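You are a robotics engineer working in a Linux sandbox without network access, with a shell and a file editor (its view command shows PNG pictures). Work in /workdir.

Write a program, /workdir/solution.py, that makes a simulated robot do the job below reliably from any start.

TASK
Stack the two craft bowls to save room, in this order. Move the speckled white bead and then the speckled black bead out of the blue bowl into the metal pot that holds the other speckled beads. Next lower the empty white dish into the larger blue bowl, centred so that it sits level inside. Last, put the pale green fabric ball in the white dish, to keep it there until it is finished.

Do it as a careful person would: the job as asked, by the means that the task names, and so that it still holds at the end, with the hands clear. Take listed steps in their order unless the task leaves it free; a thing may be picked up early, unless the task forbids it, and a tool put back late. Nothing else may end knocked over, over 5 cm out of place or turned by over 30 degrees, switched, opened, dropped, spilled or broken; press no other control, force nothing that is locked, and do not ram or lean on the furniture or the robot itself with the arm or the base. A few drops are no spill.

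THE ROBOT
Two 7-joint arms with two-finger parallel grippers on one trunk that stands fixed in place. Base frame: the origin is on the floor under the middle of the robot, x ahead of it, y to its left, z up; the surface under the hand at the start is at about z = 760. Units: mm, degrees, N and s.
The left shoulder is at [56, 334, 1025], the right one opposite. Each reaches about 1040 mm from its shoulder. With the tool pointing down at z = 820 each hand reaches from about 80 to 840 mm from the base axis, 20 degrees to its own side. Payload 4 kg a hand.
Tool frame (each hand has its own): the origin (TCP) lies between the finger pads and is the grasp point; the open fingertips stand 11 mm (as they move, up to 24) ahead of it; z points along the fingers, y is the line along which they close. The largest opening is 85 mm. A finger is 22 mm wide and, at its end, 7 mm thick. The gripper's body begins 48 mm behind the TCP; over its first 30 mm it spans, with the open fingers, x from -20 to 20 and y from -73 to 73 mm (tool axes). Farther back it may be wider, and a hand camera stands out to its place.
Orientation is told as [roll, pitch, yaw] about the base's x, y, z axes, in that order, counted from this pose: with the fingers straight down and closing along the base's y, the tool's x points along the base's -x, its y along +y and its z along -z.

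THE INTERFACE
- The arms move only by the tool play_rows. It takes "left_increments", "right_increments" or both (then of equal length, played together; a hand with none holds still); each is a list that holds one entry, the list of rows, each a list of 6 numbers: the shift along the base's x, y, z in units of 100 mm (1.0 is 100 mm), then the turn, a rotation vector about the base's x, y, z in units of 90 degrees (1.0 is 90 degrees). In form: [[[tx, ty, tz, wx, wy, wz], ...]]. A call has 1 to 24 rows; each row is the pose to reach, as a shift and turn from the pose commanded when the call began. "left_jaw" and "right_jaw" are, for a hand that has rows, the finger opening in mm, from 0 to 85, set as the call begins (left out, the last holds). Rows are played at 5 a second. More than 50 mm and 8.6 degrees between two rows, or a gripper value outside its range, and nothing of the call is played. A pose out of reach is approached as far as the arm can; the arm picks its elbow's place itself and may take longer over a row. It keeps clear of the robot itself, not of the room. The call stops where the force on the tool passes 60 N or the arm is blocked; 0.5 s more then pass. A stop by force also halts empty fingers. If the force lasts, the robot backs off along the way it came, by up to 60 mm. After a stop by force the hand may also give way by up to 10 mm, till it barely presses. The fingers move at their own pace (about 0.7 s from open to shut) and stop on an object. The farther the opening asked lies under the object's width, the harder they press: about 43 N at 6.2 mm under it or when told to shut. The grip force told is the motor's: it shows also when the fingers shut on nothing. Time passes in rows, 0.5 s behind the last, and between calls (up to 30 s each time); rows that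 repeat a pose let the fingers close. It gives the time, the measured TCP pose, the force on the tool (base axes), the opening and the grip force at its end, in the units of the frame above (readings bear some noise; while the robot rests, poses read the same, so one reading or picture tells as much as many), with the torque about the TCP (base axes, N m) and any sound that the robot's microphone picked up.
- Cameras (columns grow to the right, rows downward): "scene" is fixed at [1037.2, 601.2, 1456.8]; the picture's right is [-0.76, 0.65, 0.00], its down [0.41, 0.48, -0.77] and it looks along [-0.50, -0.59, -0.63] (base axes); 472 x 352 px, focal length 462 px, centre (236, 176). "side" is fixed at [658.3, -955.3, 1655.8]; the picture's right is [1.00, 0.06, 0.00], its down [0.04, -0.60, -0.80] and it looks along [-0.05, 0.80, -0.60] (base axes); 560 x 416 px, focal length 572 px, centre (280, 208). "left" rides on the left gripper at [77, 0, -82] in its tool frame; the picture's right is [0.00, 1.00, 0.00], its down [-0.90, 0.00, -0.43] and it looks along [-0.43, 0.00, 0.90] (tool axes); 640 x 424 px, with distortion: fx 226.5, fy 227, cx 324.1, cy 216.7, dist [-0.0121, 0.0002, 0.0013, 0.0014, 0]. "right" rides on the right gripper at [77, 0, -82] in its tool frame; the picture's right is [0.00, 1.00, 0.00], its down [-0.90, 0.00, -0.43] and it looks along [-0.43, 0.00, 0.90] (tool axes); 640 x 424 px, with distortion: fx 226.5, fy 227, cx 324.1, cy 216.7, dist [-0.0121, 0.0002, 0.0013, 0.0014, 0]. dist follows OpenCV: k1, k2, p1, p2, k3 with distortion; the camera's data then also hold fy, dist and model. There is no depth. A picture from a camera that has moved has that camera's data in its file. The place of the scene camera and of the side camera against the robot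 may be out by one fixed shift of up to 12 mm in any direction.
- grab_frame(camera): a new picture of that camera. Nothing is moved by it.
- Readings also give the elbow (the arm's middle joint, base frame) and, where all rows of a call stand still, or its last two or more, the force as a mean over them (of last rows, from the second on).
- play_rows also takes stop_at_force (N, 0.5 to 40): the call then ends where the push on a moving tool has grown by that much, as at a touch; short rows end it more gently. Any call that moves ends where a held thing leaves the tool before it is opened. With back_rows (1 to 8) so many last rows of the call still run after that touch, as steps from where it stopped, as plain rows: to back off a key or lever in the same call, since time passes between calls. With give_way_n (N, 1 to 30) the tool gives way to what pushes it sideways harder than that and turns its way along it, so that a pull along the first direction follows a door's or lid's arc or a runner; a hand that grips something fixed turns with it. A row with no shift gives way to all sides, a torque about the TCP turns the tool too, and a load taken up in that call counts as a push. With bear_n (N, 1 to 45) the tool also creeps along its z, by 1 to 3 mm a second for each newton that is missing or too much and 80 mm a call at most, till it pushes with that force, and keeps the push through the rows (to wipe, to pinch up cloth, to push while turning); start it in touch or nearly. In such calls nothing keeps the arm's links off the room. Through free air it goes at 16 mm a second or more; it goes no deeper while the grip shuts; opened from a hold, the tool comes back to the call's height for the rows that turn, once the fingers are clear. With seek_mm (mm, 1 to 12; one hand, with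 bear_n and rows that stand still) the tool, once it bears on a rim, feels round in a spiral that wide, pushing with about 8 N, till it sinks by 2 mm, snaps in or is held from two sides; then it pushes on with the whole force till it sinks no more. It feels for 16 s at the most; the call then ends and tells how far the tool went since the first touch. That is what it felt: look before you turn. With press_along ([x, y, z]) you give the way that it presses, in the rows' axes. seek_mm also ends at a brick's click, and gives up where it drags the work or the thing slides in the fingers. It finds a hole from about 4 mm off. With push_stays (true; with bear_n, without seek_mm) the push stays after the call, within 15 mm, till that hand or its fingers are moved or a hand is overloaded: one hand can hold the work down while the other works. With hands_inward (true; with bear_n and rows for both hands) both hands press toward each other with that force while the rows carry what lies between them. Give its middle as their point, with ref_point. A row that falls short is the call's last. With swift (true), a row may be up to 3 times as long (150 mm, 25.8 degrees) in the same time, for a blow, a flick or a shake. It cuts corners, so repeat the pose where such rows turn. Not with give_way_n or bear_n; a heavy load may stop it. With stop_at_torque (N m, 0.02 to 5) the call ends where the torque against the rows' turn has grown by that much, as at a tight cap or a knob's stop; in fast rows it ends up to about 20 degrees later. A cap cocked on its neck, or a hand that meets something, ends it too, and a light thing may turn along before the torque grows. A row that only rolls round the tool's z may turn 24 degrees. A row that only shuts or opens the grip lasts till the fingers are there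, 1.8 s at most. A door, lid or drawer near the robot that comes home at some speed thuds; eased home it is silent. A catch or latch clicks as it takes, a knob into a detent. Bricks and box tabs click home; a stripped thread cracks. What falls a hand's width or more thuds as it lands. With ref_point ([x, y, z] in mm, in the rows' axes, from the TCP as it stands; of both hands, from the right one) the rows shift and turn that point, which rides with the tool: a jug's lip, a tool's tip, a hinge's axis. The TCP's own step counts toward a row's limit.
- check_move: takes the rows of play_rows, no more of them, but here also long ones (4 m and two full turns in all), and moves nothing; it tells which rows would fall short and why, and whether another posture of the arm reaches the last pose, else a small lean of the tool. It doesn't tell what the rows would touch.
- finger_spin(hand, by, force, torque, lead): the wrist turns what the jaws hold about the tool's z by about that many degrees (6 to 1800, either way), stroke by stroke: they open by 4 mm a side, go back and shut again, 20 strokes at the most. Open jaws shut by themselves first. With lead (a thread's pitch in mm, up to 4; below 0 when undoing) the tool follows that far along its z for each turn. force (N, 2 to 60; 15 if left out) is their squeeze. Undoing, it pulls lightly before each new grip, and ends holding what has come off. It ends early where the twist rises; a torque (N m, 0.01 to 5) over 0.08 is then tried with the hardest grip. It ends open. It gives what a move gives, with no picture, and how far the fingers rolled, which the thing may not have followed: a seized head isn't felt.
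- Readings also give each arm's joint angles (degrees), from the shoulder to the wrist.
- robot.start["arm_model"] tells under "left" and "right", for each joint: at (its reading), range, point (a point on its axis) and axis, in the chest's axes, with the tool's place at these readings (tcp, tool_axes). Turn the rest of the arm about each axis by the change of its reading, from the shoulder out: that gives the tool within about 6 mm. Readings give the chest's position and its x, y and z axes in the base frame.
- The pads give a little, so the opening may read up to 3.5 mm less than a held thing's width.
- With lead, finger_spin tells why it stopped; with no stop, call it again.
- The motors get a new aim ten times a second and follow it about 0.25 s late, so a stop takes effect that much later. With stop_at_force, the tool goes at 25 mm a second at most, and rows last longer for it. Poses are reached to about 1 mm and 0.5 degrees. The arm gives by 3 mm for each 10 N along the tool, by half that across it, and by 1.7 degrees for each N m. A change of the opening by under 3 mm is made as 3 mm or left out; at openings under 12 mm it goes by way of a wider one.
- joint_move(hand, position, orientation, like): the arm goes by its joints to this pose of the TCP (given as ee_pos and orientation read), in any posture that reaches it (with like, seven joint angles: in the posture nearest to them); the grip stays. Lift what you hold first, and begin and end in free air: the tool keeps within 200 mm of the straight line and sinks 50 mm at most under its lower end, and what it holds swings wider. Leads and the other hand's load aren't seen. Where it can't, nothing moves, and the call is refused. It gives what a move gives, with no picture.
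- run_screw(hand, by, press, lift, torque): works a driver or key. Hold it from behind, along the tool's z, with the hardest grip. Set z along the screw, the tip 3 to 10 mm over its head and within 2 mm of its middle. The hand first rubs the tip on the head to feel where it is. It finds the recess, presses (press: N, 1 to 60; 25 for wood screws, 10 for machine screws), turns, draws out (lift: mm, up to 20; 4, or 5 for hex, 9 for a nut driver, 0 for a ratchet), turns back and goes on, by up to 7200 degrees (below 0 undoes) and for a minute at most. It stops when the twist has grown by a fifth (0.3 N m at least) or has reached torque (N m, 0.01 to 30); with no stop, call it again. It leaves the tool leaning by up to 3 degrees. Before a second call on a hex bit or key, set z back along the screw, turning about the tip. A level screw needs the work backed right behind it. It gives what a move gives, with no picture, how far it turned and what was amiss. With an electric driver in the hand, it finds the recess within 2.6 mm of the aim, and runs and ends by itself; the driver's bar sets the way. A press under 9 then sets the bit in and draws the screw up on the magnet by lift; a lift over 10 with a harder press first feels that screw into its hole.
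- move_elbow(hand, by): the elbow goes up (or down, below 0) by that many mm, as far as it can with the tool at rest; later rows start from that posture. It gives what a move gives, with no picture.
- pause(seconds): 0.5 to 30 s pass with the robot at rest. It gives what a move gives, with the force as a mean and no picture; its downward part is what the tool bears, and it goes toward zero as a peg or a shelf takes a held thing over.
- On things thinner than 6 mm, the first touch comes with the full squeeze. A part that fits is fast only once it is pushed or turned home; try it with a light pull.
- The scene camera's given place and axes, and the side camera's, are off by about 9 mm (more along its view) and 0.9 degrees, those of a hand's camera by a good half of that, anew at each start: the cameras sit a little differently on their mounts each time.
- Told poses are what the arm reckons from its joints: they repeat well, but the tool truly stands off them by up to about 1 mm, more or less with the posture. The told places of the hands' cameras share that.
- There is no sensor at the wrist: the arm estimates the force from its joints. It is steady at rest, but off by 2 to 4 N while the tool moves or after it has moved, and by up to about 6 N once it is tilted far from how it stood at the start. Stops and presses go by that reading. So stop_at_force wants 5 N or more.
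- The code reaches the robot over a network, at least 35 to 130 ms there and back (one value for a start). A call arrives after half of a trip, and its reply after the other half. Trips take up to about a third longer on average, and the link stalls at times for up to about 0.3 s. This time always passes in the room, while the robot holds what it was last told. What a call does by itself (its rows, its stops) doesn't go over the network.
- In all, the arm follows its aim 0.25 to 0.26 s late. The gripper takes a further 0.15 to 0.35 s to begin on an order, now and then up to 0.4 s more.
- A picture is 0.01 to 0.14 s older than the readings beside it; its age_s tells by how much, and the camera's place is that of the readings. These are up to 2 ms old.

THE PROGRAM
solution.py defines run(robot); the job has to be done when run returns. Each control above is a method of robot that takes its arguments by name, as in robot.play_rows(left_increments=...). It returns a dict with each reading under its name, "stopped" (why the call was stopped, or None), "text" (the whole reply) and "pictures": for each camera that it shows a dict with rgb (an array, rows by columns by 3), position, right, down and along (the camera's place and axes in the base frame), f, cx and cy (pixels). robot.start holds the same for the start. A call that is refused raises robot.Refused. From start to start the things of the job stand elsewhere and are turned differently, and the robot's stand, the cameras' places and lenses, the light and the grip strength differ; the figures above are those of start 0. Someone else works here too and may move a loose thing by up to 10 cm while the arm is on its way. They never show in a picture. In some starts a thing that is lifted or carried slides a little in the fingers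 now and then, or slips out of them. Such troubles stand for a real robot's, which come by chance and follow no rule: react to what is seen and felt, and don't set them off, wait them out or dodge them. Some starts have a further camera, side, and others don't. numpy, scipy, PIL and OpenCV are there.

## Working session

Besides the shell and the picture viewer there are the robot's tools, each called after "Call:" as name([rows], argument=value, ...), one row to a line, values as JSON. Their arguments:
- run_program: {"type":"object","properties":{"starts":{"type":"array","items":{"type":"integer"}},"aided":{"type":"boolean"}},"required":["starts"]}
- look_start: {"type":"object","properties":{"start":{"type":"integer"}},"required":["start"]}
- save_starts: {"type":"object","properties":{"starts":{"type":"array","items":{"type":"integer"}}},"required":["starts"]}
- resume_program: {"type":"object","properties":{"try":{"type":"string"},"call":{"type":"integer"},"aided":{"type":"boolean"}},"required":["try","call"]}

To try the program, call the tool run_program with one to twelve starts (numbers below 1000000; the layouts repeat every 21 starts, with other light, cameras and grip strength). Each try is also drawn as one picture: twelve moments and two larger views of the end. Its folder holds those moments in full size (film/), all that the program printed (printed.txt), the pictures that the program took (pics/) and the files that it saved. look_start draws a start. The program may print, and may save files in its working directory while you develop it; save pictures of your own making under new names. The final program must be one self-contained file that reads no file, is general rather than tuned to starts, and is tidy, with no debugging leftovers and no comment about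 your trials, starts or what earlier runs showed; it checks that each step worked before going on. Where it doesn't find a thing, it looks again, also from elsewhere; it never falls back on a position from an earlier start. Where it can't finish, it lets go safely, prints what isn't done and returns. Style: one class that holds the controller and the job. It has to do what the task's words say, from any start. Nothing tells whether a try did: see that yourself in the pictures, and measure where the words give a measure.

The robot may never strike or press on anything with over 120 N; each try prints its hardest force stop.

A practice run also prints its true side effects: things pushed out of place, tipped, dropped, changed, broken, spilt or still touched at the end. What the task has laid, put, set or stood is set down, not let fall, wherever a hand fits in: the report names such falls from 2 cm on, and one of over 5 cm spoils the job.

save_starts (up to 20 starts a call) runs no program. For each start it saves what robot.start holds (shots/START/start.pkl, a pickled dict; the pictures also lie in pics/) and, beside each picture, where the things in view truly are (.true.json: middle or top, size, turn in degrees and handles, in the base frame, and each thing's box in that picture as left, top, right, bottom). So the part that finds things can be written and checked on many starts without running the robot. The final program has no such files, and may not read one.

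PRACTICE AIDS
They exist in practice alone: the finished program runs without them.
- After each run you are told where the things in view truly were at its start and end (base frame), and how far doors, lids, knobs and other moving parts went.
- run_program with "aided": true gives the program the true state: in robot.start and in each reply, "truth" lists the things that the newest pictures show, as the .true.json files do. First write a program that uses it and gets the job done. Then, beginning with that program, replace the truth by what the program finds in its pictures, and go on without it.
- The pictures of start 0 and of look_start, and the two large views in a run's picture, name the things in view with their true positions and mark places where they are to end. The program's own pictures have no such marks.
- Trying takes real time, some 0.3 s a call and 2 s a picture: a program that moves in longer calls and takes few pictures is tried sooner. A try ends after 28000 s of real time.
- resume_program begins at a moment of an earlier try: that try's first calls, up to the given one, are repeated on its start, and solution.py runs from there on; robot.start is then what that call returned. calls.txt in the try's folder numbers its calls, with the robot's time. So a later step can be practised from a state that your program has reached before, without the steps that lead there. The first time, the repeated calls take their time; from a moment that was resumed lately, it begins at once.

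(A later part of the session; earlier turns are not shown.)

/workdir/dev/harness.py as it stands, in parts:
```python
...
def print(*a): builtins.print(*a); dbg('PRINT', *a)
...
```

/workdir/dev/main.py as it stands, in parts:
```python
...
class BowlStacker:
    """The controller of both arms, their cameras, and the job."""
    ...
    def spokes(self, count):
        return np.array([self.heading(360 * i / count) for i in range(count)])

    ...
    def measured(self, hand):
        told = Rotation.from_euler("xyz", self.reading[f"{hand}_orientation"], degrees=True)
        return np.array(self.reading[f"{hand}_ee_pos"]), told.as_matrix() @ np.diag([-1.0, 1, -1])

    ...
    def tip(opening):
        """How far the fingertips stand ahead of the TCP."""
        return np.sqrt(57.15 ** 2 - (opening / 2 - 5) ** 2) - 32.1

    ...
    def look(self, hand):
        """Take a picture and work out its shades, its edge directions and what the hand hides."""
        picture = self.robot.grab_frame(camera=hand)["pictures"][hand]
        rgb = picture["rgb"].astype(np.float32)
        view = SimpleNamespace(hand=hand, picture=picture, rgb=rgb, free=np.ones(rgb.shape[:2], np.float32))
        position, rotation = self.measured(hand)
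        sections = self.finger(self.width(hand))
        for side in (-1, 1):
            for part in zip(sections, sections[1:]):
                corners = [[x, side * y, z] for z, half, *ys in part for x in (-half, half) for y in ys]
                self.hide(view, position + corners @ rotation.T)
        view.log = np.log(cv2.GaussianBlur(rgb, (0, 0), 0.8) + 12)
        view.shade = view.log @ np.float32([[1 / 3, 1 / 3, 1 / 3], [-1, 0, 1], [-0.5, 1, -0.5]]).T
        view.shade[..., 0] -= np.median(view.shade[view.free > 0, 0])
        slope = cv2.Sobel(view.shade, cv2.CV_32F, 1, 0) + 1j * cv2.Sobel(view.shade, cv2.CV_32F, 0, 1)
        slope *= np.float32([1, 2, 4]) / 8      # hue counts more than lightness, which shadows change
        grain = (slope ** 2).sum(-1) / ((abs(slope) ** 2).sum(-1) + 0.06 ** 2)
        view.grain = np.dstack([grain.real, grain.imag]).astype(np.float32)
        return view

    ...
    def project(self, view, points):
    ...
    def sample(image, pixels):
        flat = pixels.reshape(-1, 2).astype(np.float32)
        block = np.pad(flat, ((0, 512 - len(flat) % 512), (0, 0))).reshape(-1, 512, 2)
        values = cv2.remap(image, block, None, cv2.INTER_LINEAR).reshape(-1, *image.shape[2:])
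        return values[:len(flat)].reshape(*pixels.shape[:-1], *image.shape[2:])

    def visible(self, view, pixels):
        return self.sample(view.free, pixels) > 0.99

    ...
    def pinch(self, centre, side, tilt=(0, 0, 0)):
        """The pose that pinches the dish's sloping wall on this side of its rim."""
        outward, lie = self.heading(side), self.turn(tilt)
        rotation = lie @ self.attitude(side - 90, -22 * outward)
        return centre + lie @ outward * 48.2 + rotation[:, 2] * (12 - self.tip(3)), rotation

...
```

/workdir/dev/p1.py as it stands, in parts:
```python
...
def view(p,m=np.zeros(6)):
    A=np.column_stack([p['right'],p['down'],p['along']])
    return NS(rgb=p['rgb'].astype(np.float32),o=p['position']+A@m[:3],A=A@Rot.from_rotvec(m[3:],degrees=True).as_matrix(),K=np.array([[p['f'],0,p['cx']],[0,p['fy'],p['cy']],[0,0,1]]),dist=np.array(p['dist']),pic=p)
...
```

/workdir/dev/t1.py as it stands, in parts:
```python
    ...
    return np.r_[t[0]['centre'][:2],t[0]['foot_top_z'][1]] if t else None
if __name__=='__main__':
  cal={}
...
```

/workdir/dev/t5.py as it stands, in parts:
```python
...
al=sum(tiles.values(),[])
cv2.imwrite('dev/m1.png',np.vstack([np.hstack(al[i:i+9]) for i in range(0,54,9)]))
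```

```bash
cd /workdir; cat > dev/lv.py <<'E'
# montage of logged views with the mask outline: lv.py RUN NCOLS idx...
import sys,pickle,cv2,numpy as np; sys.path.insert(0,'dev')
from main import BowlStacker
from types import SimpleNamespace as NS
def rebuild(e):
    pic=dict(e['pic']); pic['rgb']=cv2.imdecode(pic['png'],1)
    rb=NS(start=e['read'],grab_frame=lambda camera:{'pictures':{camera:pic}})
    s=BowlStacker(rb); s.mount[e['cam']]=e['mount'].copy(); s.known=dict(e['known']); s.load=e['load']
    if e['mount'].any(): s.calibrated.add(e['cam'])
    return s,s.look(e['cam'])
def load(run): return pickle.load(open(f'runs/{run}/log.pkl','rb'))
def montage(ims,n):
    while len(ims)%n: ims.append(np.zeros_like(ims[0]))
    cv2.imwrite('dev/m1.png',np.vstack([np.hstack(ims[i:i+n]) for i in range(0,len(ims),n)]))
if __name__=='__main__':
    ims=[]
    for a in sys.argv[2:]:
        if 'start' in a: L=load(a); continue
        s,v=rebuild(L[int(a)]); im=v.picture['rgb'][:,:,::-1].copy()
        im[cv2.Canny((v.free*255).astype(np.uint8),50,100)>0]=(0,255,0)
        cv2.putText(im,f"{a} {L[int(a)]['tag'][-40:]}",(5,20),0,0.6,(0,255,255),1); ims.append(im)
    montage(ims,int(sys.argv[1]))
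E
cut -c1-190 runs/009_start3/dbg.txt | head -150
```

```text
#0 18.8 move_bead/calibrate/find_vessel
      T pot of finished beads ([840.0, 260.0, 790.0], 0)
      T sorting dish ([500.0, 156.0, 776.0], 0)
      T scrap bowl ([570.0, 0.0, 782.0], 0)
      T fabric ball ([855.0, -220.0, 781.0], 0)
   vessel bowl NONE
#1 21.9 move_bead/calibrate/find_vessel
   vessel bowl [568.    2.9 801.1] [0. 0. 0.] m0.93 s0.87 err [-2.   2.9 -2.4]
#2 23.7 move_bead/calibrate/find_vessel
   vessel bowl [568.7   2.9 801.4] [0. 0. 0.] m0.96 s1.00 err [-1.3  2.9 -2.1]
#3 26.3 move_bead/calibrate
#4 28.0 move_bead/calibrate
#5 30.9 move_bead/calibrate
#6 34.0 move_bead/calibrate
#7 36.9 move_bead/calibrate
#8 40.2 move_bead/calibrate
   fit bowl [570.   -0.8 803.7] [0. 0. 0.] m0.92 s1.00 err [ 0.  -0.8  0.2] [ 2.1 -2.6 -4.1 -0.2  0.1 -0.2]
#9 42.5 move_bead/find_vessel
   vessel dish [501.8 154.3 793.4] [0. 0. 0.] m1.00 s0.91 err [ 1.8 -1.7  1.9]
#10 45.1 move_bead/find_vessel
   vessel dish [500.4 155.5 791.7] [0. 0. 0.] m1.00 s1.00 err [ 0.4 -0.5  0.2]
#11 47.7 move_bead/find_vessel
   vessel pot NONE
#12 50.8 move_bead/find_vessel
   vessel pot NONE
#13 54.0 move_bead/find_vessel
   vessel pot [842.5 260.6 818.2] [0. 0. 0.] m0.99 s0.58 err [ 2.5  0.6 -2.3]
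#14 56.9 move_bead/find_vessel
   vessel pot [840.6 259.3 818.5] [0. 0. 0.] m1.00 s1.00 err [ 0.6 -0.7 -2. ]
   beads [77. 70. 61. 59.]
#15 60.4 move_bead/find_vessel
   vessel bowl [570.6  -0.5 804.3] [0. 0. 0.] m0.97 s1.00 err [ 0.6 -0.5  0.8]
#16 62.3 move_bead/find_sphere
#17 63.8 move_bead/find_sphere
   sphere white bead [570.6  16.5 781.5] sc1.08 oc0.00 err [ 0.6 -1.5  1.5]
#18 66.8 move_bead/pick_sphere
#19 68.2 move_bead/pick_sphere
   sphere white bead [570.6  16.5 781.5] sc1.08 oc0.00 err [ 0.6 -1.5  1.5]
   reach facing -90 z [  0.   34.2 -94. ]
   72.2 mv left [569.7  11.1 797.1] to [570.6  10.5 797.9] w43.9 g0.1 F[1.1, 1.2, 0.9] j[ 32  65 -22  49  34  84  37] 
   74.6 mv left [569.7  10.9 797.4] to [570.6  10.5 797.9] w20.4 g11.8 F[1.2, 1.2, 1.1] j[ 32  65 -22  49  34  84  37] 
   76.6 mv left [570.2  10.6 873.2] to [570.6  10.5 873.9] w20.4 g11.9 F[0.7, 0.2, 0.3] j[ 33  61 -22  45  33  93  40] 
   80.5 mv left [834.9 260.1 873.3] to [835.2 259.8 874.1] w20.4 g11.8 F[-0.5, 0.0, 0.2] j[  1  63 -16  37  15  63  -5] 
#20 80.5 move_bead/hover
   vessel pot [840.4 259.8 819.8] [0. 0. 0.] m1.00 s0.70 err [ 0.4 -0.2 -0.7]
   81.8 mv left [849.9 260.4 861.6] to [851.  260.3 862.4] w20.4 g11.1 F[-0.2, 0.0, 1.1] j[  1  67 -15  30  15  66  -4] 
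   84.3 mv left [850.5 260.8 816.8] to [851.  260.3 817.4] w19.9 g11.5 F[1.2, 1.0, 0.8] j[  1  69 -15  34  15  60  -5] 
   86.2 mv left [850.5 260.8 816.9] to [851.  260.3 817.4] w36.4 g0.1 F[1.1, 1.0, 0.9] j[  1  69 -15  34  15  60  -5] 
#21 90.7 move_bead/find_sphere
#22 92.2 move_bead/find_sphere
   sphere white bead [857.4 258.8 795.8] sc1.15 oc0.00 err [ 0.4 -1.2  0.8]
#23 95.8 move_bead/find_vessel
   vessel dish [500.3 155.5 791.8] [0. 0. 0.] m1.00 s1.00 err [ 0.3 -0.5  0.3]
#24 99.7 move_bead/find_vessel
   vessel pot [840.5 259.3 818.2] [0. 0. 0.] m1.00 s1.00 err [ 0.5 -0.7 -2.3]
   beads [81. 73. 66. 66.]
#25 103.2 move_bead/find_vessel
   vessel bowl [570.3  -0.7 804.2] [0. 0. 0.] m0.96 s1.00 err [ 0.3 -0.7  0.7]
#26 105.1 move_bead/find_sphere
#27 106.6 move_bead/find_sphere
   sphere black bead [570.3 -18.7 781.5] sc0.77 oc0.00 err [ 0.3 -0.7  1.5]
#28 109.7 move_bead/pick_sphere
#29 111.0 move_bead/pick_sphere
   sphere black bead [568.3 -15.7 771. ] sc0.73 oc0.00 err [-1.7  2.3 -9. ]
   reach facing -90 z [ -0.  -34.2 -94. ]
   115.1 mv left [568.7  -8.1 790.9] to [568.3  -9.7 788.9] w44.4 g0.3 F[-0.6, 2.2, 8.3] j[  3  59 -42  80  25  42  47] 
   118.0 mv left [570.3  -9.9 793.2] to [568.3  -9.7 788.9] w20.4 g11.0 F[0.4, 0.3, 8.7] j[  3  59 -42  80  25  42  47] 
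   120.0 mv left [567.7  -9.3 873.6] to [570.3  -9.9 878.2] w20.4 g11.0 F[1.1, 0.2, 0.6] j[  2  52 -45  76  22  52  47] 
   124.1 mv left [835.2 260.  873.4] to [835.1 259.8 874.1] w20.4 g10.8 F[0.6, 0.3, -2.2] j[  1  63 -15  38  15  62  -5] 
#30 124.1 move_bead/hover
      T scrap bowl ([571.0, -3.0, 782.0], 0)
   vessel pot [840.7 259.5 819.5] [0. 0. 0.] m1.00 s0.70 err [ 0.7 -0.5 -1. ]
   125.5 mv left [819.3 260.7 861.9] to [819.3 260.1 862.1] w20.4 g10.9 F[1.0, 0.1, -0.5] j[  0  60 -15  46  15  57  -6] 
   128.2 mv left [819.1 259.9 816.3] to [819.3 260.1 817.1] w20.4 g10.6 F[1.1, 0.1, 1.7] j[  0  63 -14  48  16  52  -7] 
   130.2 mv left [819.1 259.9 816.4] to [819.3 260.1 817.1] w36.0 g0.1 F[1.4, 0.0, 1.6] j[  0  63 -14  48  15  52  -7] 
#31 135.0 move_bead/find_sphere
#32 136.5 move_bead/find_sphere
   sphere black bead [824.7 258.5 797. ] sc0.94 oc0.00 err [ 0.7 -1.5  2. ]
#33 140.1 move_dish/find_vessel
   vessel bowl [570.7  -3.2 804. ] [0. 0. 0.] m0.94 s1.00 err [-0.3 -0.2  0.5]
#34 142.6 move_dish/find_vessel
   vessel dish [500.6 154.9 791.7] [0. 0. 0.] m1.00 s1.00 err [ 0.6 -1.1  0.2]
#35 145.5 move_dish/pick_dish
   vessel dish [500.3 154.5 790.3] [0. 0. 0.] m1.00 s1.00 err [ 0.3 -1.5 -1.2]
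   reach facing 20 z [ 12.8 -35.2 -92.7]
   150.0 mv left [482.1 204.4 803.5] to [482.5 204.8 803.7] w19.9 g0.1 F[1.5, 0.4, 0.3] j[-15  38 -25 117 -14  19 -10] 
   152.0 mv left [482.1 204.5 803.6] to [482.5 204.8 803.7] w6.0 g21.1 F[1.4, 0.4, 0.5] j[-15  38 -25 117 -14  19 -10] 
   152.9 mv left [482.6 204.6 815.2] to [482.5 204.8 815.7] w6.0 g20.9 F[0.0, -0.9, -2.8] j[-15  36 -25 117 -14  21 -11] 
   154.9 mv left [482.6 204.9 883.1] to [482.5 204.8 883. ] w6.0 g21.2 F[0.6, 1.0, -0.6] j[-17  27 -26 114 -16  33 -13] 
#36 154.9 move_dish/lower_dish/look_past_dish
      T sorting dish ([500.0, 156.0, 856.0], 1)
   fit dish [500.7 140.5 859. ] [-7.2  3.2 -0. ] m0.58 s0.62 err [  0.7 -15.5 -12.5] 
   157.8 mv left [471.4  28.9 901.3] to [471.   28.5 901.8] w6.0 g21.0 F[-0.3, 0.6, -0.7] j[ 26  27  -9 104  -2  33 -51] 
#37 157.8 move_dish/lower_dish/look_past_dish
      T sorting dish ([491.0, -16.0, 869.0], 8)
   fit dish [491.6 -23.2 881.4] [ 2.3 -9.6  0. ] m0.54 s0.63 err [ 0.6 -7.2 -3.1] 
PRINT Trying again: the dish does not hang as it was gripped.
   159.0 mv left [471.5  28.9 901.5] to [471.   28.5 901.8] w6.0 g21.4 F[-0.4, 0.7, -0.7] j[ 26  27  -9 104  -2  33 -51] 
   161.6 mv left [482.4 205.  882.9] to [482.5 204.8 883.7] w6.0 g21.6 F[0.3, -0.4, -0.2] j[-15  27 -24 114 -17  33 -12] 
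   165.6 mv left [482.6 204.9 803.3] to [482.5 204.8 803.7] w6.0 g20.8 F[2.1, 1.3, 0.3] j[-15  38 -24 118 -17  19  -8] 
   167.3 mv left [482.6 204.9 803.3] to [482.5 204.8 803.7] w19.9 g0.0 F[2.0, 1.3, 1.1] j[-15  38 -24 118 -17  19  -8] 
#38 173.0 move_dish/find_vessel
      T sorting dish ([500.0, 156.0, 776.0], 0)
   vessel bowl [570.9  -3.3 804.2] [0. 0. 0.] m0.97 s1.00 err [-0.1 -0.3  0.7]
#39 175.3 move_dish/find_vessel
   vessel dish [500.8 155.6 792. ] [0. 0. 0.] m1.00 s1.00 err [ 0.8 -0.4  0.5]
#40 178.2 move_dish/pick_dish
   vessel dish [500.7 154.7 790.3] [0. 0. 0.] m0.98 s1.00 err [ 0.7 -1.3 -1.2]
   reach facing 20 z [ 12.8 -35.2 -92.7]
   182.6 mv left [482.6 205.6 803.6] to [482.7 205.4 804. ] w20.4 g0.0 F[1.2, -0.6, 1.9] j[-15  38 -24 118 -18  19  -6] 
   184.6 mv left [482.7 205.6 803.7] to [482.7 205.4 804. ] w6.0 g21.2 F[1.2, -0.9, 2.1] j[-15  38 -24 118 -18  19  -6] 
   185.6 mv left [482.7 205.5 815.9] to [482.7 205.4 816. ] w6.0 g20.8 F[1.0, -0.5, -0.6] j[-15  36 -24 117 -18  21  -7] 
   187.5 mv left [482.6 205.3 882.8] to [482.7 205.4 883. ] w6.0 g21.1 F[0.8, -0.3, -0.5] j[-15  27 -23 114 -18  33 -10] 
#41 187.5 move_dish/lower_dish/look_past_dish
      T sorting dish ([500.0, 157.0, 855.0], 1)
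   fit dish [500.9 141.3 858.5] [-6.5  3.7 -0. ] m0.55 s0.63 err [  0.9 -15.7 -12. ] 
   190.4 mv left [471.3  28.5 900.7] to [471.   28.7 901.3] w6.0 g20.9 F[1.2, 1.1, -0.6] j[ 28  26  -7 106  -5  31 -48] 
#42 190.4 move_dish/lower_dish/look_past_dish
      T sorting dish ([491.0, -17.0, 869.0], 7)
   fit dish [492.1 -25.3 880.3] [ -0.8 -11.7   0. ] m0.57 s0.63 err [ 1.1 -8.3 -4.2] 
   vessel bowl [570.7  -3.9 802.9] [0. 0. 0.] m0.89 s0.82 err [-0.3 -0.9 -0.6]
   192.7 mv left [554.4  50.1 896.1] to [554.3  49.8 896.7] w6.0 g20.6 F[0.8, -0.1, 0.9] j[ 18  40  -9  80  -8  56 -40] 
#43 192.7 move_dish/lower_dish/look_past_dish
      T sorting dish ([567.0, 5.0, 860.0], 10)
   fit dish [570.9  -3.5 872.7] [-1.4  0.7  0. ] m0.48 s0.62 err [ 3.9 -8.5 -2.8] 
PRINT Trying again: the dish does not hang as it was gripped.
   193.8 mv left [554.3  50.1 896.2] to [554.3  49.8 896.7] w6.0 g20.8 F[0.7, 0.0, 0.9] j[ 18  40  -9  80  -8  56 -40] 
   196.3 mv left [482.3 205.3 883.7] to [482.7 205.4 884. ] w6.0 g20.3 F[0.8, 1.3, 0.1] j[-14  27 -21 114 -19  33 -10] 
   200.3 mv left [482.5 205.2 803.8] to [482.7 205.4 804. ] w6.0 g21.4 F[0.8, -0.3, 0.4] j[-14  37 -23 118 -20  19  -5] 
   202.1 mv left [482.5 205.2 803.7] to [482.7 205.4 804. ] w19.9 g0.1 F[1.0, -0.3, 0.7] j[-14  37 -23 118 -20  19  -5] 
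#44 207.8 move_dish/find_vessel
      T sorting dish ([500.0, 156.0, 776.0], 0)
   vessel bowl [570.8  -3.2 804.2] [0. 0. 0.] m0.94 s1.00 err [-0.2 -0.2  0.7]
#45 210.2 move_dish/find_vessel
   vessel dish [500.9 155.7 791.9] [0. 0. 0.] m1.00 s1.00 err [ 0.9 -0.3  0.4]
#46 213.0 move_dish/pick_dish
   vessel dish [500.5 154.7 790.1] [0. 0. 0.] m0.97 s1.00 err [ 0.5 -1.3 -1.4]
   reach facing 20 z [ 12.8 -35.2 -92.7]
   217.4 mv left [483.  205.5 802.9] to [482.8 205.5 803.9] w19.9 g0.1 F[1.1, 1.2, 2.2] j[-13  37 -22 118 -22  19  -3] 
   219.2 mv left [483.  205.6 803.1] to [482.8 205.5 803.9] w6.0 g20.7 F[1.0, 1.1, 2.4] j[-13  37 -22 118 -22  20  -3] 
   220.2 mv left [482.6 205.3 815.2] to [482.8 205.5 815.9] w6.0 g20.2 F[2.0, 0.8, -0.5] j[-13  35 -21 117 -22  22  -4] 
   222.2 mv left [482.6 205.8 882.8] to [482.8 205.5 883. ] w6.0 g20.5 F[1.3, -0.8, -1.3] j[-12  26 -19 114 -21  34  -8] 
#47 222.2 move_dish/lower_dish/look_past_dish
      T sorting dish ([500.0, 157.0, 856.0], 1)
   fit dish [500.9 142.3 859.7] [-6.2  3.9 -0. ] m0.53 s0.63 err [  0.9 -14.7 -11.8] 
PRINT Trying again: the dish does not hang as it was gripped.
   223.3 mv left [483.4 205.3 883.4] to [482.8 205.5 883.9] w6.0 g21.1 F[0.0, -1.0, -0.9] j[-12  26 -19 113 -21  34  -8] 
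   224.3 mv left [483.4 205.3 883.4] to [482.8 205.5 883.9] w6.0 g20.4 F[0.0, -0.9, -0.9] j[-12  26 -19 113 -21  34  -8] 
   228.2 mv left [482.4 205.4 803.3] to [482.8 205.5 803.9] w6.0 g20.9 F[0.4, 0.0, -0.9] j[-13  37 -21 118 -22  20  -3] 
   230.0 mv left [482.5 205.4 803.3] to [482.8 205.5 803.9] w19.9 g0.2 F[0.5, 0.1, -0.2] j[-13  37 -21 118 -22  20  -3] 
```

```bash
cd /workdir; python dev/lv.py 3 009_start3 29 35 36 42 43 009_start11 29; grep -n -A3 -B1 "reach facing" runs/009_start11/dbg.txt | cut -c1-200 | head -30; tail -22 runs/009_start3/dbg.txt | cut -c1-200
```

```text
38-   sphere white bead [570.1  16.9 778.5] sc0.99 oc0.00 err [ 0.1 -1.1 -1.5]
39:   reach facing 0 z [   0.    0. -100.]
40-   70.3 mv left [571.3  18.9 807.9] to [570.1  16.9 796. ] w44.1 g0.1 F[-0.6, 0.3, 1.3] j[ 28  52  -6  70   5  58 -34] stopped in row 3 (left hand): the force on the tool changed by as much as was 
41-PRINT Trying again: something is in the way of the fingers.
42-#20 74.5 move_bead/find_vessel
--
54-   sphere white bead [569.1  15.9 775.5] sc0.95 oc0.02 err [-0.9 -2.1 -4.5]
55:   reach facing 30 z [   0.    0. -100.]
56-   92.2 mv left [570.5  14.1 809.9] to [569.1  15.9 793. ] w44.5 g0.8 F[0.5, -0.6, 1.8] j[ 33  52   3  70  -3  58 -60] stopped in row 2 (left hand): the force on the tool changed by as much as was 
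57-PRINT Trying again: something is in the way of the fingers.
58-#27 96.3 move_bead/find_vessel
--
70-   sphere white bead [571.1  17.9 781.5] sc0.99 oc0.04 err [ 1.1 -0.1  1.5]
71:   reach facing -15 z [   0.    0. -100.]
72-   113.5 mv left [571.8  18.7 808.2] to [571.1  17.9 799. ] w44.1 g0.3 F[-0.4, 0.3, -1.0] j[ 29  52  -4  70   4  57 -19] stopped in row 3 (left hand): the force on the tool changed by as much as wa
73-PRINT Trying again: something is in the way of the fingers.
74-#34 117.6 move_bead/find_vessel
--
86-   sphere white bead [571.1  17.9 781.5] sc0.91 oc0.12 err [ 1.1 -0.1  1.5]
87:   reach facing 0 z [   0.    0. -100.]
88-   134.7 mv left [570.9  17.9 804.6] to [571.1  17.9 799. ] w44.1 g0.0 F[0.2, -0.4, 1.6] j[ 32  52   1  70  -1  58 -31] stopped in row 3 (left hand): the force on the tool changed by as much as was
89-   138.1 mv left [571.3  18.1 806.8] to [570.9  17.9 806.6] w19.1 g8.0 F[0.0, 0.5, 0.7] j[ 32  52   1  70  -1  58 -31] 
90-   140.1 mv left [571.3  18.1 882.7] to [570.9  17.9 882.6] w19.1 g8.7 F[-0.1, 0.1, -0.2] j[ 32  47   1  65  -1  68 -31] 
--
112-   sphere black bead [562.4 -23.1 778.5] sc0.90 oc0.00 err [-0.6 -0.1 -0.5]
113:   reach facing 75 z [   0.    0. -100.]
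114-   176.9 mv left [563.6 -22.8 797.6] to [562.4 -23.1 796. ] w44.9 g0.5 F[-0.7, -2.0, 3.3] j[ 43  55  18  66 -17  61 -99] 
115-   179.2 mv left [563.2 -22.8 796.8] to [562.4 -23.1 796. ] w19.9 g11.1 F[-0.4, -0.8, 1.3] j[ 43  55  18  66 -17  60 -99] 
116-   181.1 mv left [563.2 -22.2 875.8] to [562.4 -23.1 875. ] w19.9 g11.2 F[-1.0, 0.3, 0.3] j[  43   50   19   62  -15   70 -101] 
--
   310.3 mv left [474.   11.4 883.2] to [473.9  11.5 883.9] w6.0 g21.2 F[0.7, -0.1, -0.9] j[ 20  30 -10 106 -24  30 -30] 
   313.1 mv left [562.1 178.3 883.3] to [562.3 178.8 883.9] w6.0 g21.6 F[0.9, 1.5, -0.8] j[ -1  33 -10  98 -22  40 -11] 
   317.1 mv left [562.  178.3 802.9] to [562.3 178.8 803.9] w6.0 g21.1 F[1.6, 0.4, -0.7] j[ -3  42 -12 102 -24  29  -6] 
   319.0 mv left [562.  178.3 802.9] to [562.3 178.8 803.9] w19.9 g0.0 F[1.6, 0.3, 0.4] j[ -3  42 -12 102 -24  29  -6] 
#63 324.8 move_dish/find_vessel
      T sorting dish ([580.0, 130.0, 776.0], 0)
   vessel bowl [570.8  -3.2 804.2] [0. 0. 0.] m0.93 s1.00 err [-0.2 -0.2  0.7]
#64 327.0 move_dish/find_vessel
   vessel dish [580.1 129.5 791.7] [0. 0. 0.] m1.00 s1.00 err [ 0.1 -0.5  0.2]
#65 330.4 move_dish/pick_dish
   vessel dish [580.  128.4 790.4] [0. 0. 0.] m0.93 s1.00 err [ 0.  -1.6 -1.1]
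   reach facing 20 z [ 12.8 -35.2 -92.7]
   334.9 mv left [561.8 179.3 802.8] to [561.9 179.3 803.7] w20.4 g0.1 F[0.4, 0.5, 1.6] j[ -4  42 -13 102 -23  29  -6] 
   336.6 mv left [561.7 179.2 802.8] to [561.9 179.3 803.7] w6.0 g20.8 F[0.5, 0.3, 1.9] j[ -4  42 -13 102 -23  29  -6] 
   337.6 mv left [562.3 178.8 815.2] to [561.9 179.3 815.7] w6.0 g21.3 F[0.9, -0.2, -0.8] j[ -3  41 -13 102 -23  31  -6] 
   339.6 mv left [561.7 179.4 882.3] to [561.9 179.3 883. ] w6.0 g21.3 F[0.1, 1.2, -0.4] j[ -2  34 -11  98 -22  40 -11] 
#66 339.6 move_dish/lower_dish/look_past_dish
      T sorting dish ([579.0, 131.0, 856.0], 1)
   fit dish [578.9 143.5 883.6] [ 4.7 -0.5 -0. ] m0.69 s0.54 err [-0.1 12.5 12.1] 
   341.8 mv left [502.2  59.4 872.2] to [474.    3.4 867.6] w0.0 g16.8 F[-0.6, -0.2, 1.5] j[ 10  32 -14 106 -26  29 -20] stopped in row 7 (left hand): the held thing left the tool; the commanded pose 
PRINT Trying again: the dish slipped out of the fingers.
PRINT Not done: the dish into the bowl; the ball into the dish.
```

View /workdir/dev/m1.png

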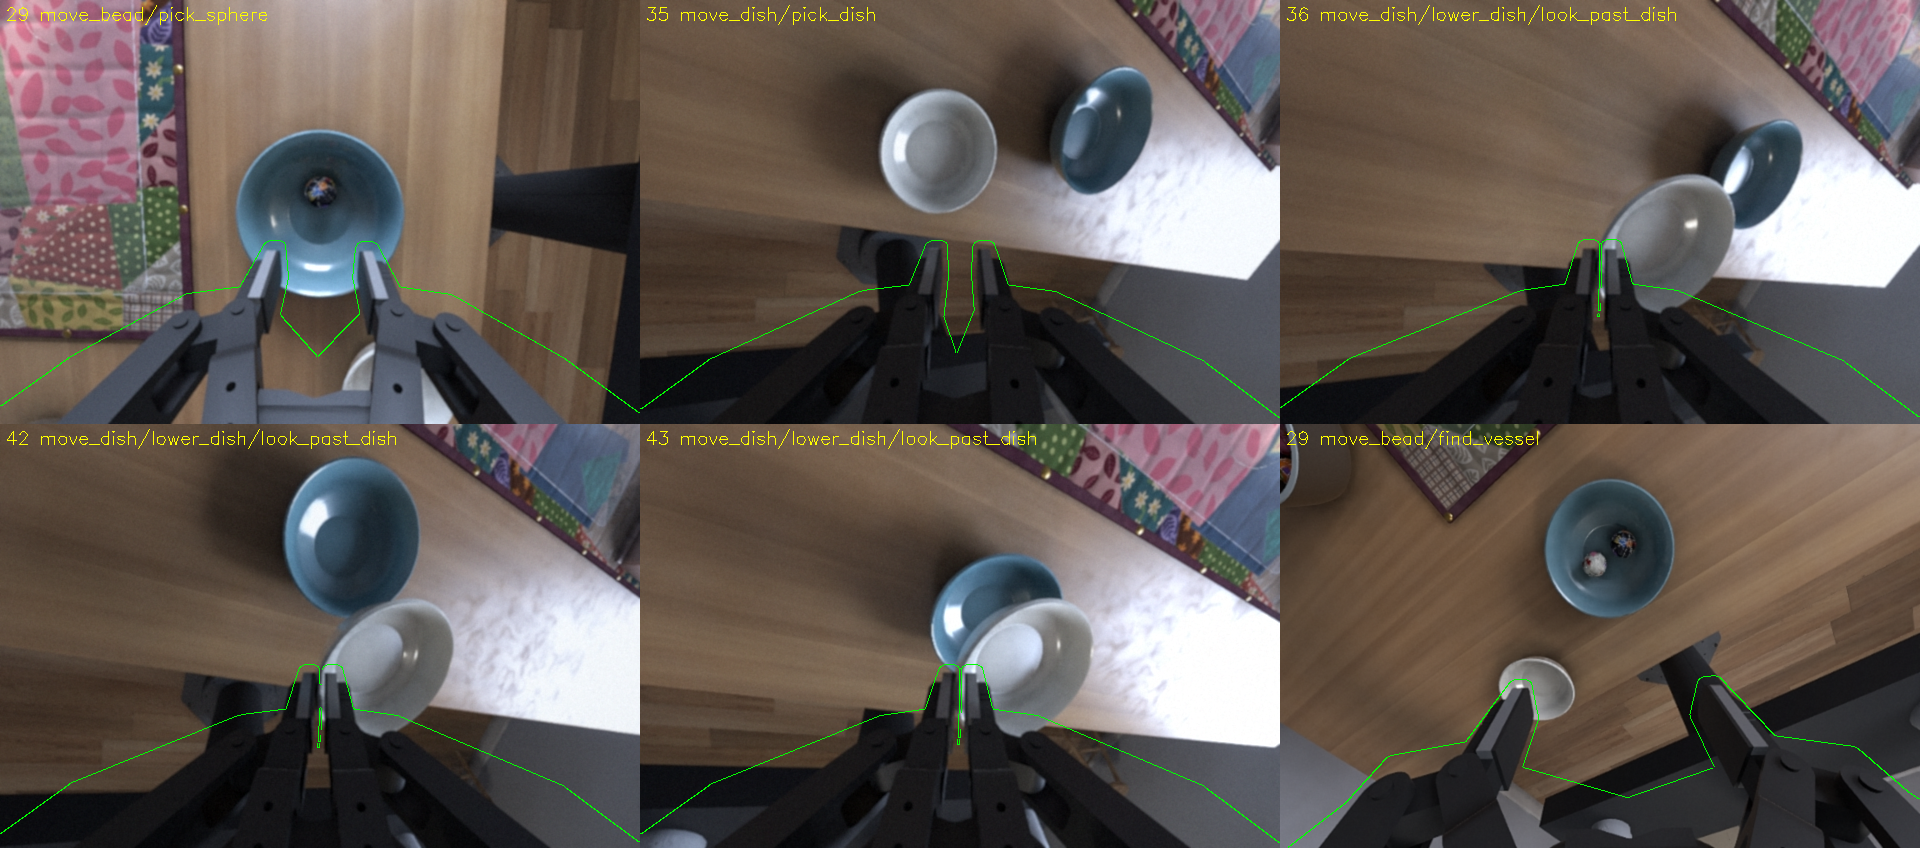

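```bash
cd /workdir; ls runs/009_start3/film | tail -4; python - <<'E'
import cv2,glob
fs=sorted(glob.glob('runs/009_start3/film/*'))
im=cv2.imread(fs[-1]); print(im.shape); cv2.imwrite('dev/m1.png',im)
E
```

```text
08_213s.png
09_251s.png
10_310s.png
11_346s.png
(400, 640, 3)
```

View /workdir/dev/m1.png

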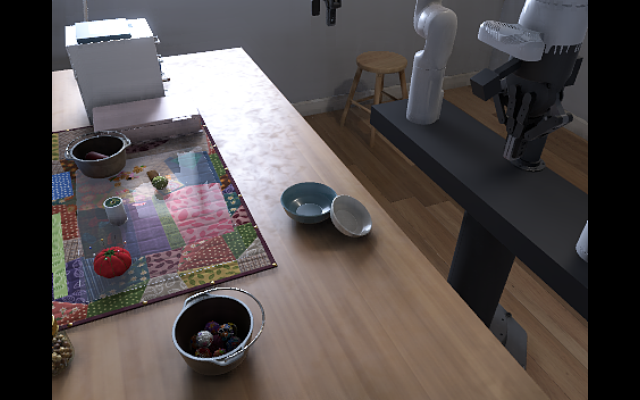

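```bash
cd /workdir; cat > dev/t9.py <<'E'
import sys; sys.path.insert(0,'dev')
from lv import *
from scipy.spatial.transform import Rotation as Rot
np.set_printoptions(precision=1,suppress=True,linewidth=200)
def agreement(s,view,pixels):
    along = (np.roll(pixels, 1, 1) - np.roll(pixels, -1, 1)) @ np.array([1, 1j])
    grain = s.sample(view.grain, pixels) @ np.array([1, 1j]); seen = s.visible(view, pixels)
    return (-(grain * np.exp(-2j * np.angle(along))).real * seen).sum(1) / np.maximum(seen.sum(1), .6*seen.shape[1])
def hang(s,v,h,depth):
    p,R=s.measured(h)
    g=np.stack(np.meshgrid(np.arange(-14,15,2.),np.arange(-40,41,2.),np.arange(-8,3.1,1)),-1).reshape(-1,3)
    rot=Rot.from_rotvec(np.c_[g[:,:2],0*g[:,0]],degrees=True).as_matrix()
    p0,R0=s.pinch(np.zeros(3),110)
    c=-p0@R0; ring=(s.spokes(48)*49.3-p0)@R0; piv=np.array([0,0,s.tip(3)-6]); sh=np.array([0,0,12-depth])
    pts=piv+(np.vstack([ring,c])+sh-piv)@rot.transpose(0,2,1)-g[:,None,2:]*[0,0,1]
    w=p+pts@R.T; sc=agreement(s,v,s.project(v,w[:,:-1])); sc2=sc-np.abs(g)@[.006,.004,.012]; i=sc2.argmax(); i0=np.abs(g).sum(1).argmin()
    return g[i],sc[i],sc[i0],w[i,-1],s.project(v,w[i,:-1])
ims=[]
for run in('009_start3','009_start11'):
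    L=load(run)
    for i,e in enumerate(L):
        if 'past_dish' in e['tag']:
            s,v=rebuild(e); t=[t for t in e['truth'] if t['name']=='sorting dish'][0]
            g,sc,s0,c,px=hang(s,v,'left',12); print(run,i,g,'%.2f %.2f'%(sc,s0),c-t['centre']-[0,0,15],t['tilt'])
            im=cv2.resize(v.picture['rgb'][150:330,280:480,::-1],None,fx=2,fy=2)
            for q in px: cv2.circle(im,tuple(((q-[280,150])*2+.5).astype(int)),1,(0,0,255),-1)
            if len(ims)<8 and i%2: ims.append(im)
cal=pickle.load(open('dev/cal.pkl','rb'))
import glob
for r in sorted(glob.glob('runs/007*')):
    L=pickle.load(open(r+'/log.pkl','rb'))
    for i in(28,29):
        e=L[i]; pic=dict(e['pic']); pic['png']=cv2.imencode('.png',pic.pop('rgb'))[1]
        s,v=rebuild(dict(pic=pic,read=e['read'],cam='left',mount=cal[r]['left'],known={},load=None)); t=[t for t in e['truth'] if t['name']=='sorting dish']
        if t: t=t[0]; g,sc,s0,c,px=hang(s,v,'left',9); print(r[5:],i,g,'%.2f %.2f'%(sc,s0),c-t['centre']-[0,0,15],t['tilt'])
montage(ims,4)
E
python dev/t9.py
```

```text
009_start3 36 [ 0. -2. -2.] 0.77 0.70 [ 0.5 -1.9 -1.7] 1
009_start3 37 [ 0.  0. -1.] 0.68 0.66 [-0.6 -3.3 -1.1] 8
009_start3 41 [ 0.  0. -1.] 0.76 0.67 [ 0.7 -2.  -0.1] 1
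009_start3 42 [ 0. -2. -2.] 0.68 0.58 [-0.7 -3.4 -1.6] 7
009_start3 43 [ 0.  0. -1.] 0.62 0.56 [ 2.5 -3.2 -0.5] 10
009_start3 47 [0. 0. 0.] 0.73 0.73 [ 0.5 -1.1 -0.3] 1
009_start3 51 [0. 0. 0.] 0.77 0.77 [ 0.8 -1.7  0.2] 1
009_start3 52 [ 0. -2. -1.] 0.69 0.66 [-1.  -3.5 -1.6] 7
009_start3 53 [0. 0. 0.] 0.65 0.65 [ 1.9 -2.6 -1. ] 7
009_start3 61 [0. 0. 1.] 0.67 0.56 [ 0.3 -1.1 -0.2] 1
009_start3 62 [0. 0. 0.] 0.69 0.69 [ 0.6 -1.  -0.5] 3
009_start3 66 [0. 0. 1.] 0.67 0.65 [ 0.7 -1.1  0.2] 1
009_start11 57 [-2. -2. -2.] 0.81 0.54 [ 0.4 -1.1 -2.1] 1
009_start11 61 [-2. -2. -2.] 0.81 0.66 [ 0.3 -0.9 -1.5] 1
009_start11 62 [ 0. -2.  0.] 0.55 0.47 [ 0.5 -0.4 -0.8] 1
009_start11 63 [ 0. -2.  1.] 0.61 0.51 [ 2.3  1.5 -0.2] 9
009_start11 67 [-2.  0. -2.] 0.79 0.62 [ 0.8 -1.1 -1.5] 1
009_start11 68 [ 0. -2.  1.] 0.58 0.44 [ 0.7 -0.3 -0.8] 1
009_start11 69 [-2. -2. -2.] 0.67 0.52 [ 1.8  0.5 -2.3] 9
009_start11 73 [-2. -2. -3.] 0.82 0.65 [ 0.8 -2.1 -2.1] 1
009_start11 74 [ 0. -2.  1.] 0.58 0.44 [-0.4 -0.3 -0.3] 1
009_start11 75 [ 0. -2.  1.] 0.62 0.55 [ 0.6  1.2 -1. ] 9
009_start11 79 [ 0. -2.  1.] 0.79 0.70 [ 0.  -0.6 -0.3] 1
009_start11 83 [-2. -2. -3.] 0.80 0.62 [ 0.7 -1.7 -3.2] 1
009_start11 87 [-2. -2. -2.] 0.84 0.56 [ 0.5 -1.1 -1.7] 1
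009_start11 88 [-2. -2. -2.] 0.59 0.39 [ 0.8 -1.8 -1.5] 1
007_start10 28 [-2.  0.  0.] 0.86 0.49 [ 0.8 -0.3  1.2] 2
007_start10 29 [-2. -2. -1.] 0.79 0.43 [ 0.  -0.7  0.3] 1
007_start12 28 [-2.  0. -1.] 0.82 0.49 [-0.1 -1.2 -0.6] 2
007_start12 29 [-2.  0.  0.] 0.65 0.36 [ 0.6 -1.2  1.1] 2
007_start13 28 [0. 0. 2.] 0.72 0.46 [-0.2  0.1  1.6] 1
007_start13 29 [0. 0. 1.] 0.84 0.80 [ 0.3 -0.7  0.5] 1
007_start18 28 [ 0. -2.  3.] 0.65 0.46 [-0.7 -0.3  1.9] 1
007_start18 29 [0. 0. 2.] 0.77 0.54 [0.7 0.3 1.2] 1
007_start3 28 [ 2. -4.  0.] 0.05 -0.03 [  5.6 -10.1  67. ] 0
007_start3 29 [14. 30.  0.] 0.18 -0.05 [  92.8 -171.3   59.5] 0
007_start4 28 [0. 0. 1.] 0.89 0.85 [ 0.3 -0.2  0.8] 1
007_start4 29 [0. 0. 0.] 0.86 0.86 [ 0.9 -0.4 -0.3] 1
007_start6 28 [-2. -2. -5.] 0.73 0.60 [ 0.2 -2.2 -2.7] 1
007_start6 29 [2. 0. 3.] 0.47 0.36 [0.9 0.5 1.8] 0
007_start7 28 [0. 0. 2.] 0.72 0.50 [ 0.3 -0.2  1.3] 1
007_start7 29 [0. 2. 0.] 0.77 0.73 [-0.1 -1.2  0.5] 1
007_start8 28 [0. 0. 1.] 0.76 0.73 [-0.8 -0.5  0.7] 1
007_start8 29 [ 0. -2.  0.] 0.65 0.64 [-1.  -1.2 -0.2] 1
007_start9 28 [0. 0. 1.] 0.84 0.72 [ 0.2 -0.1  1.7] 1
007_start9 29 [0. 0. 2.] 0.86 0.75 [0.7 0.7 2.4] 1
```

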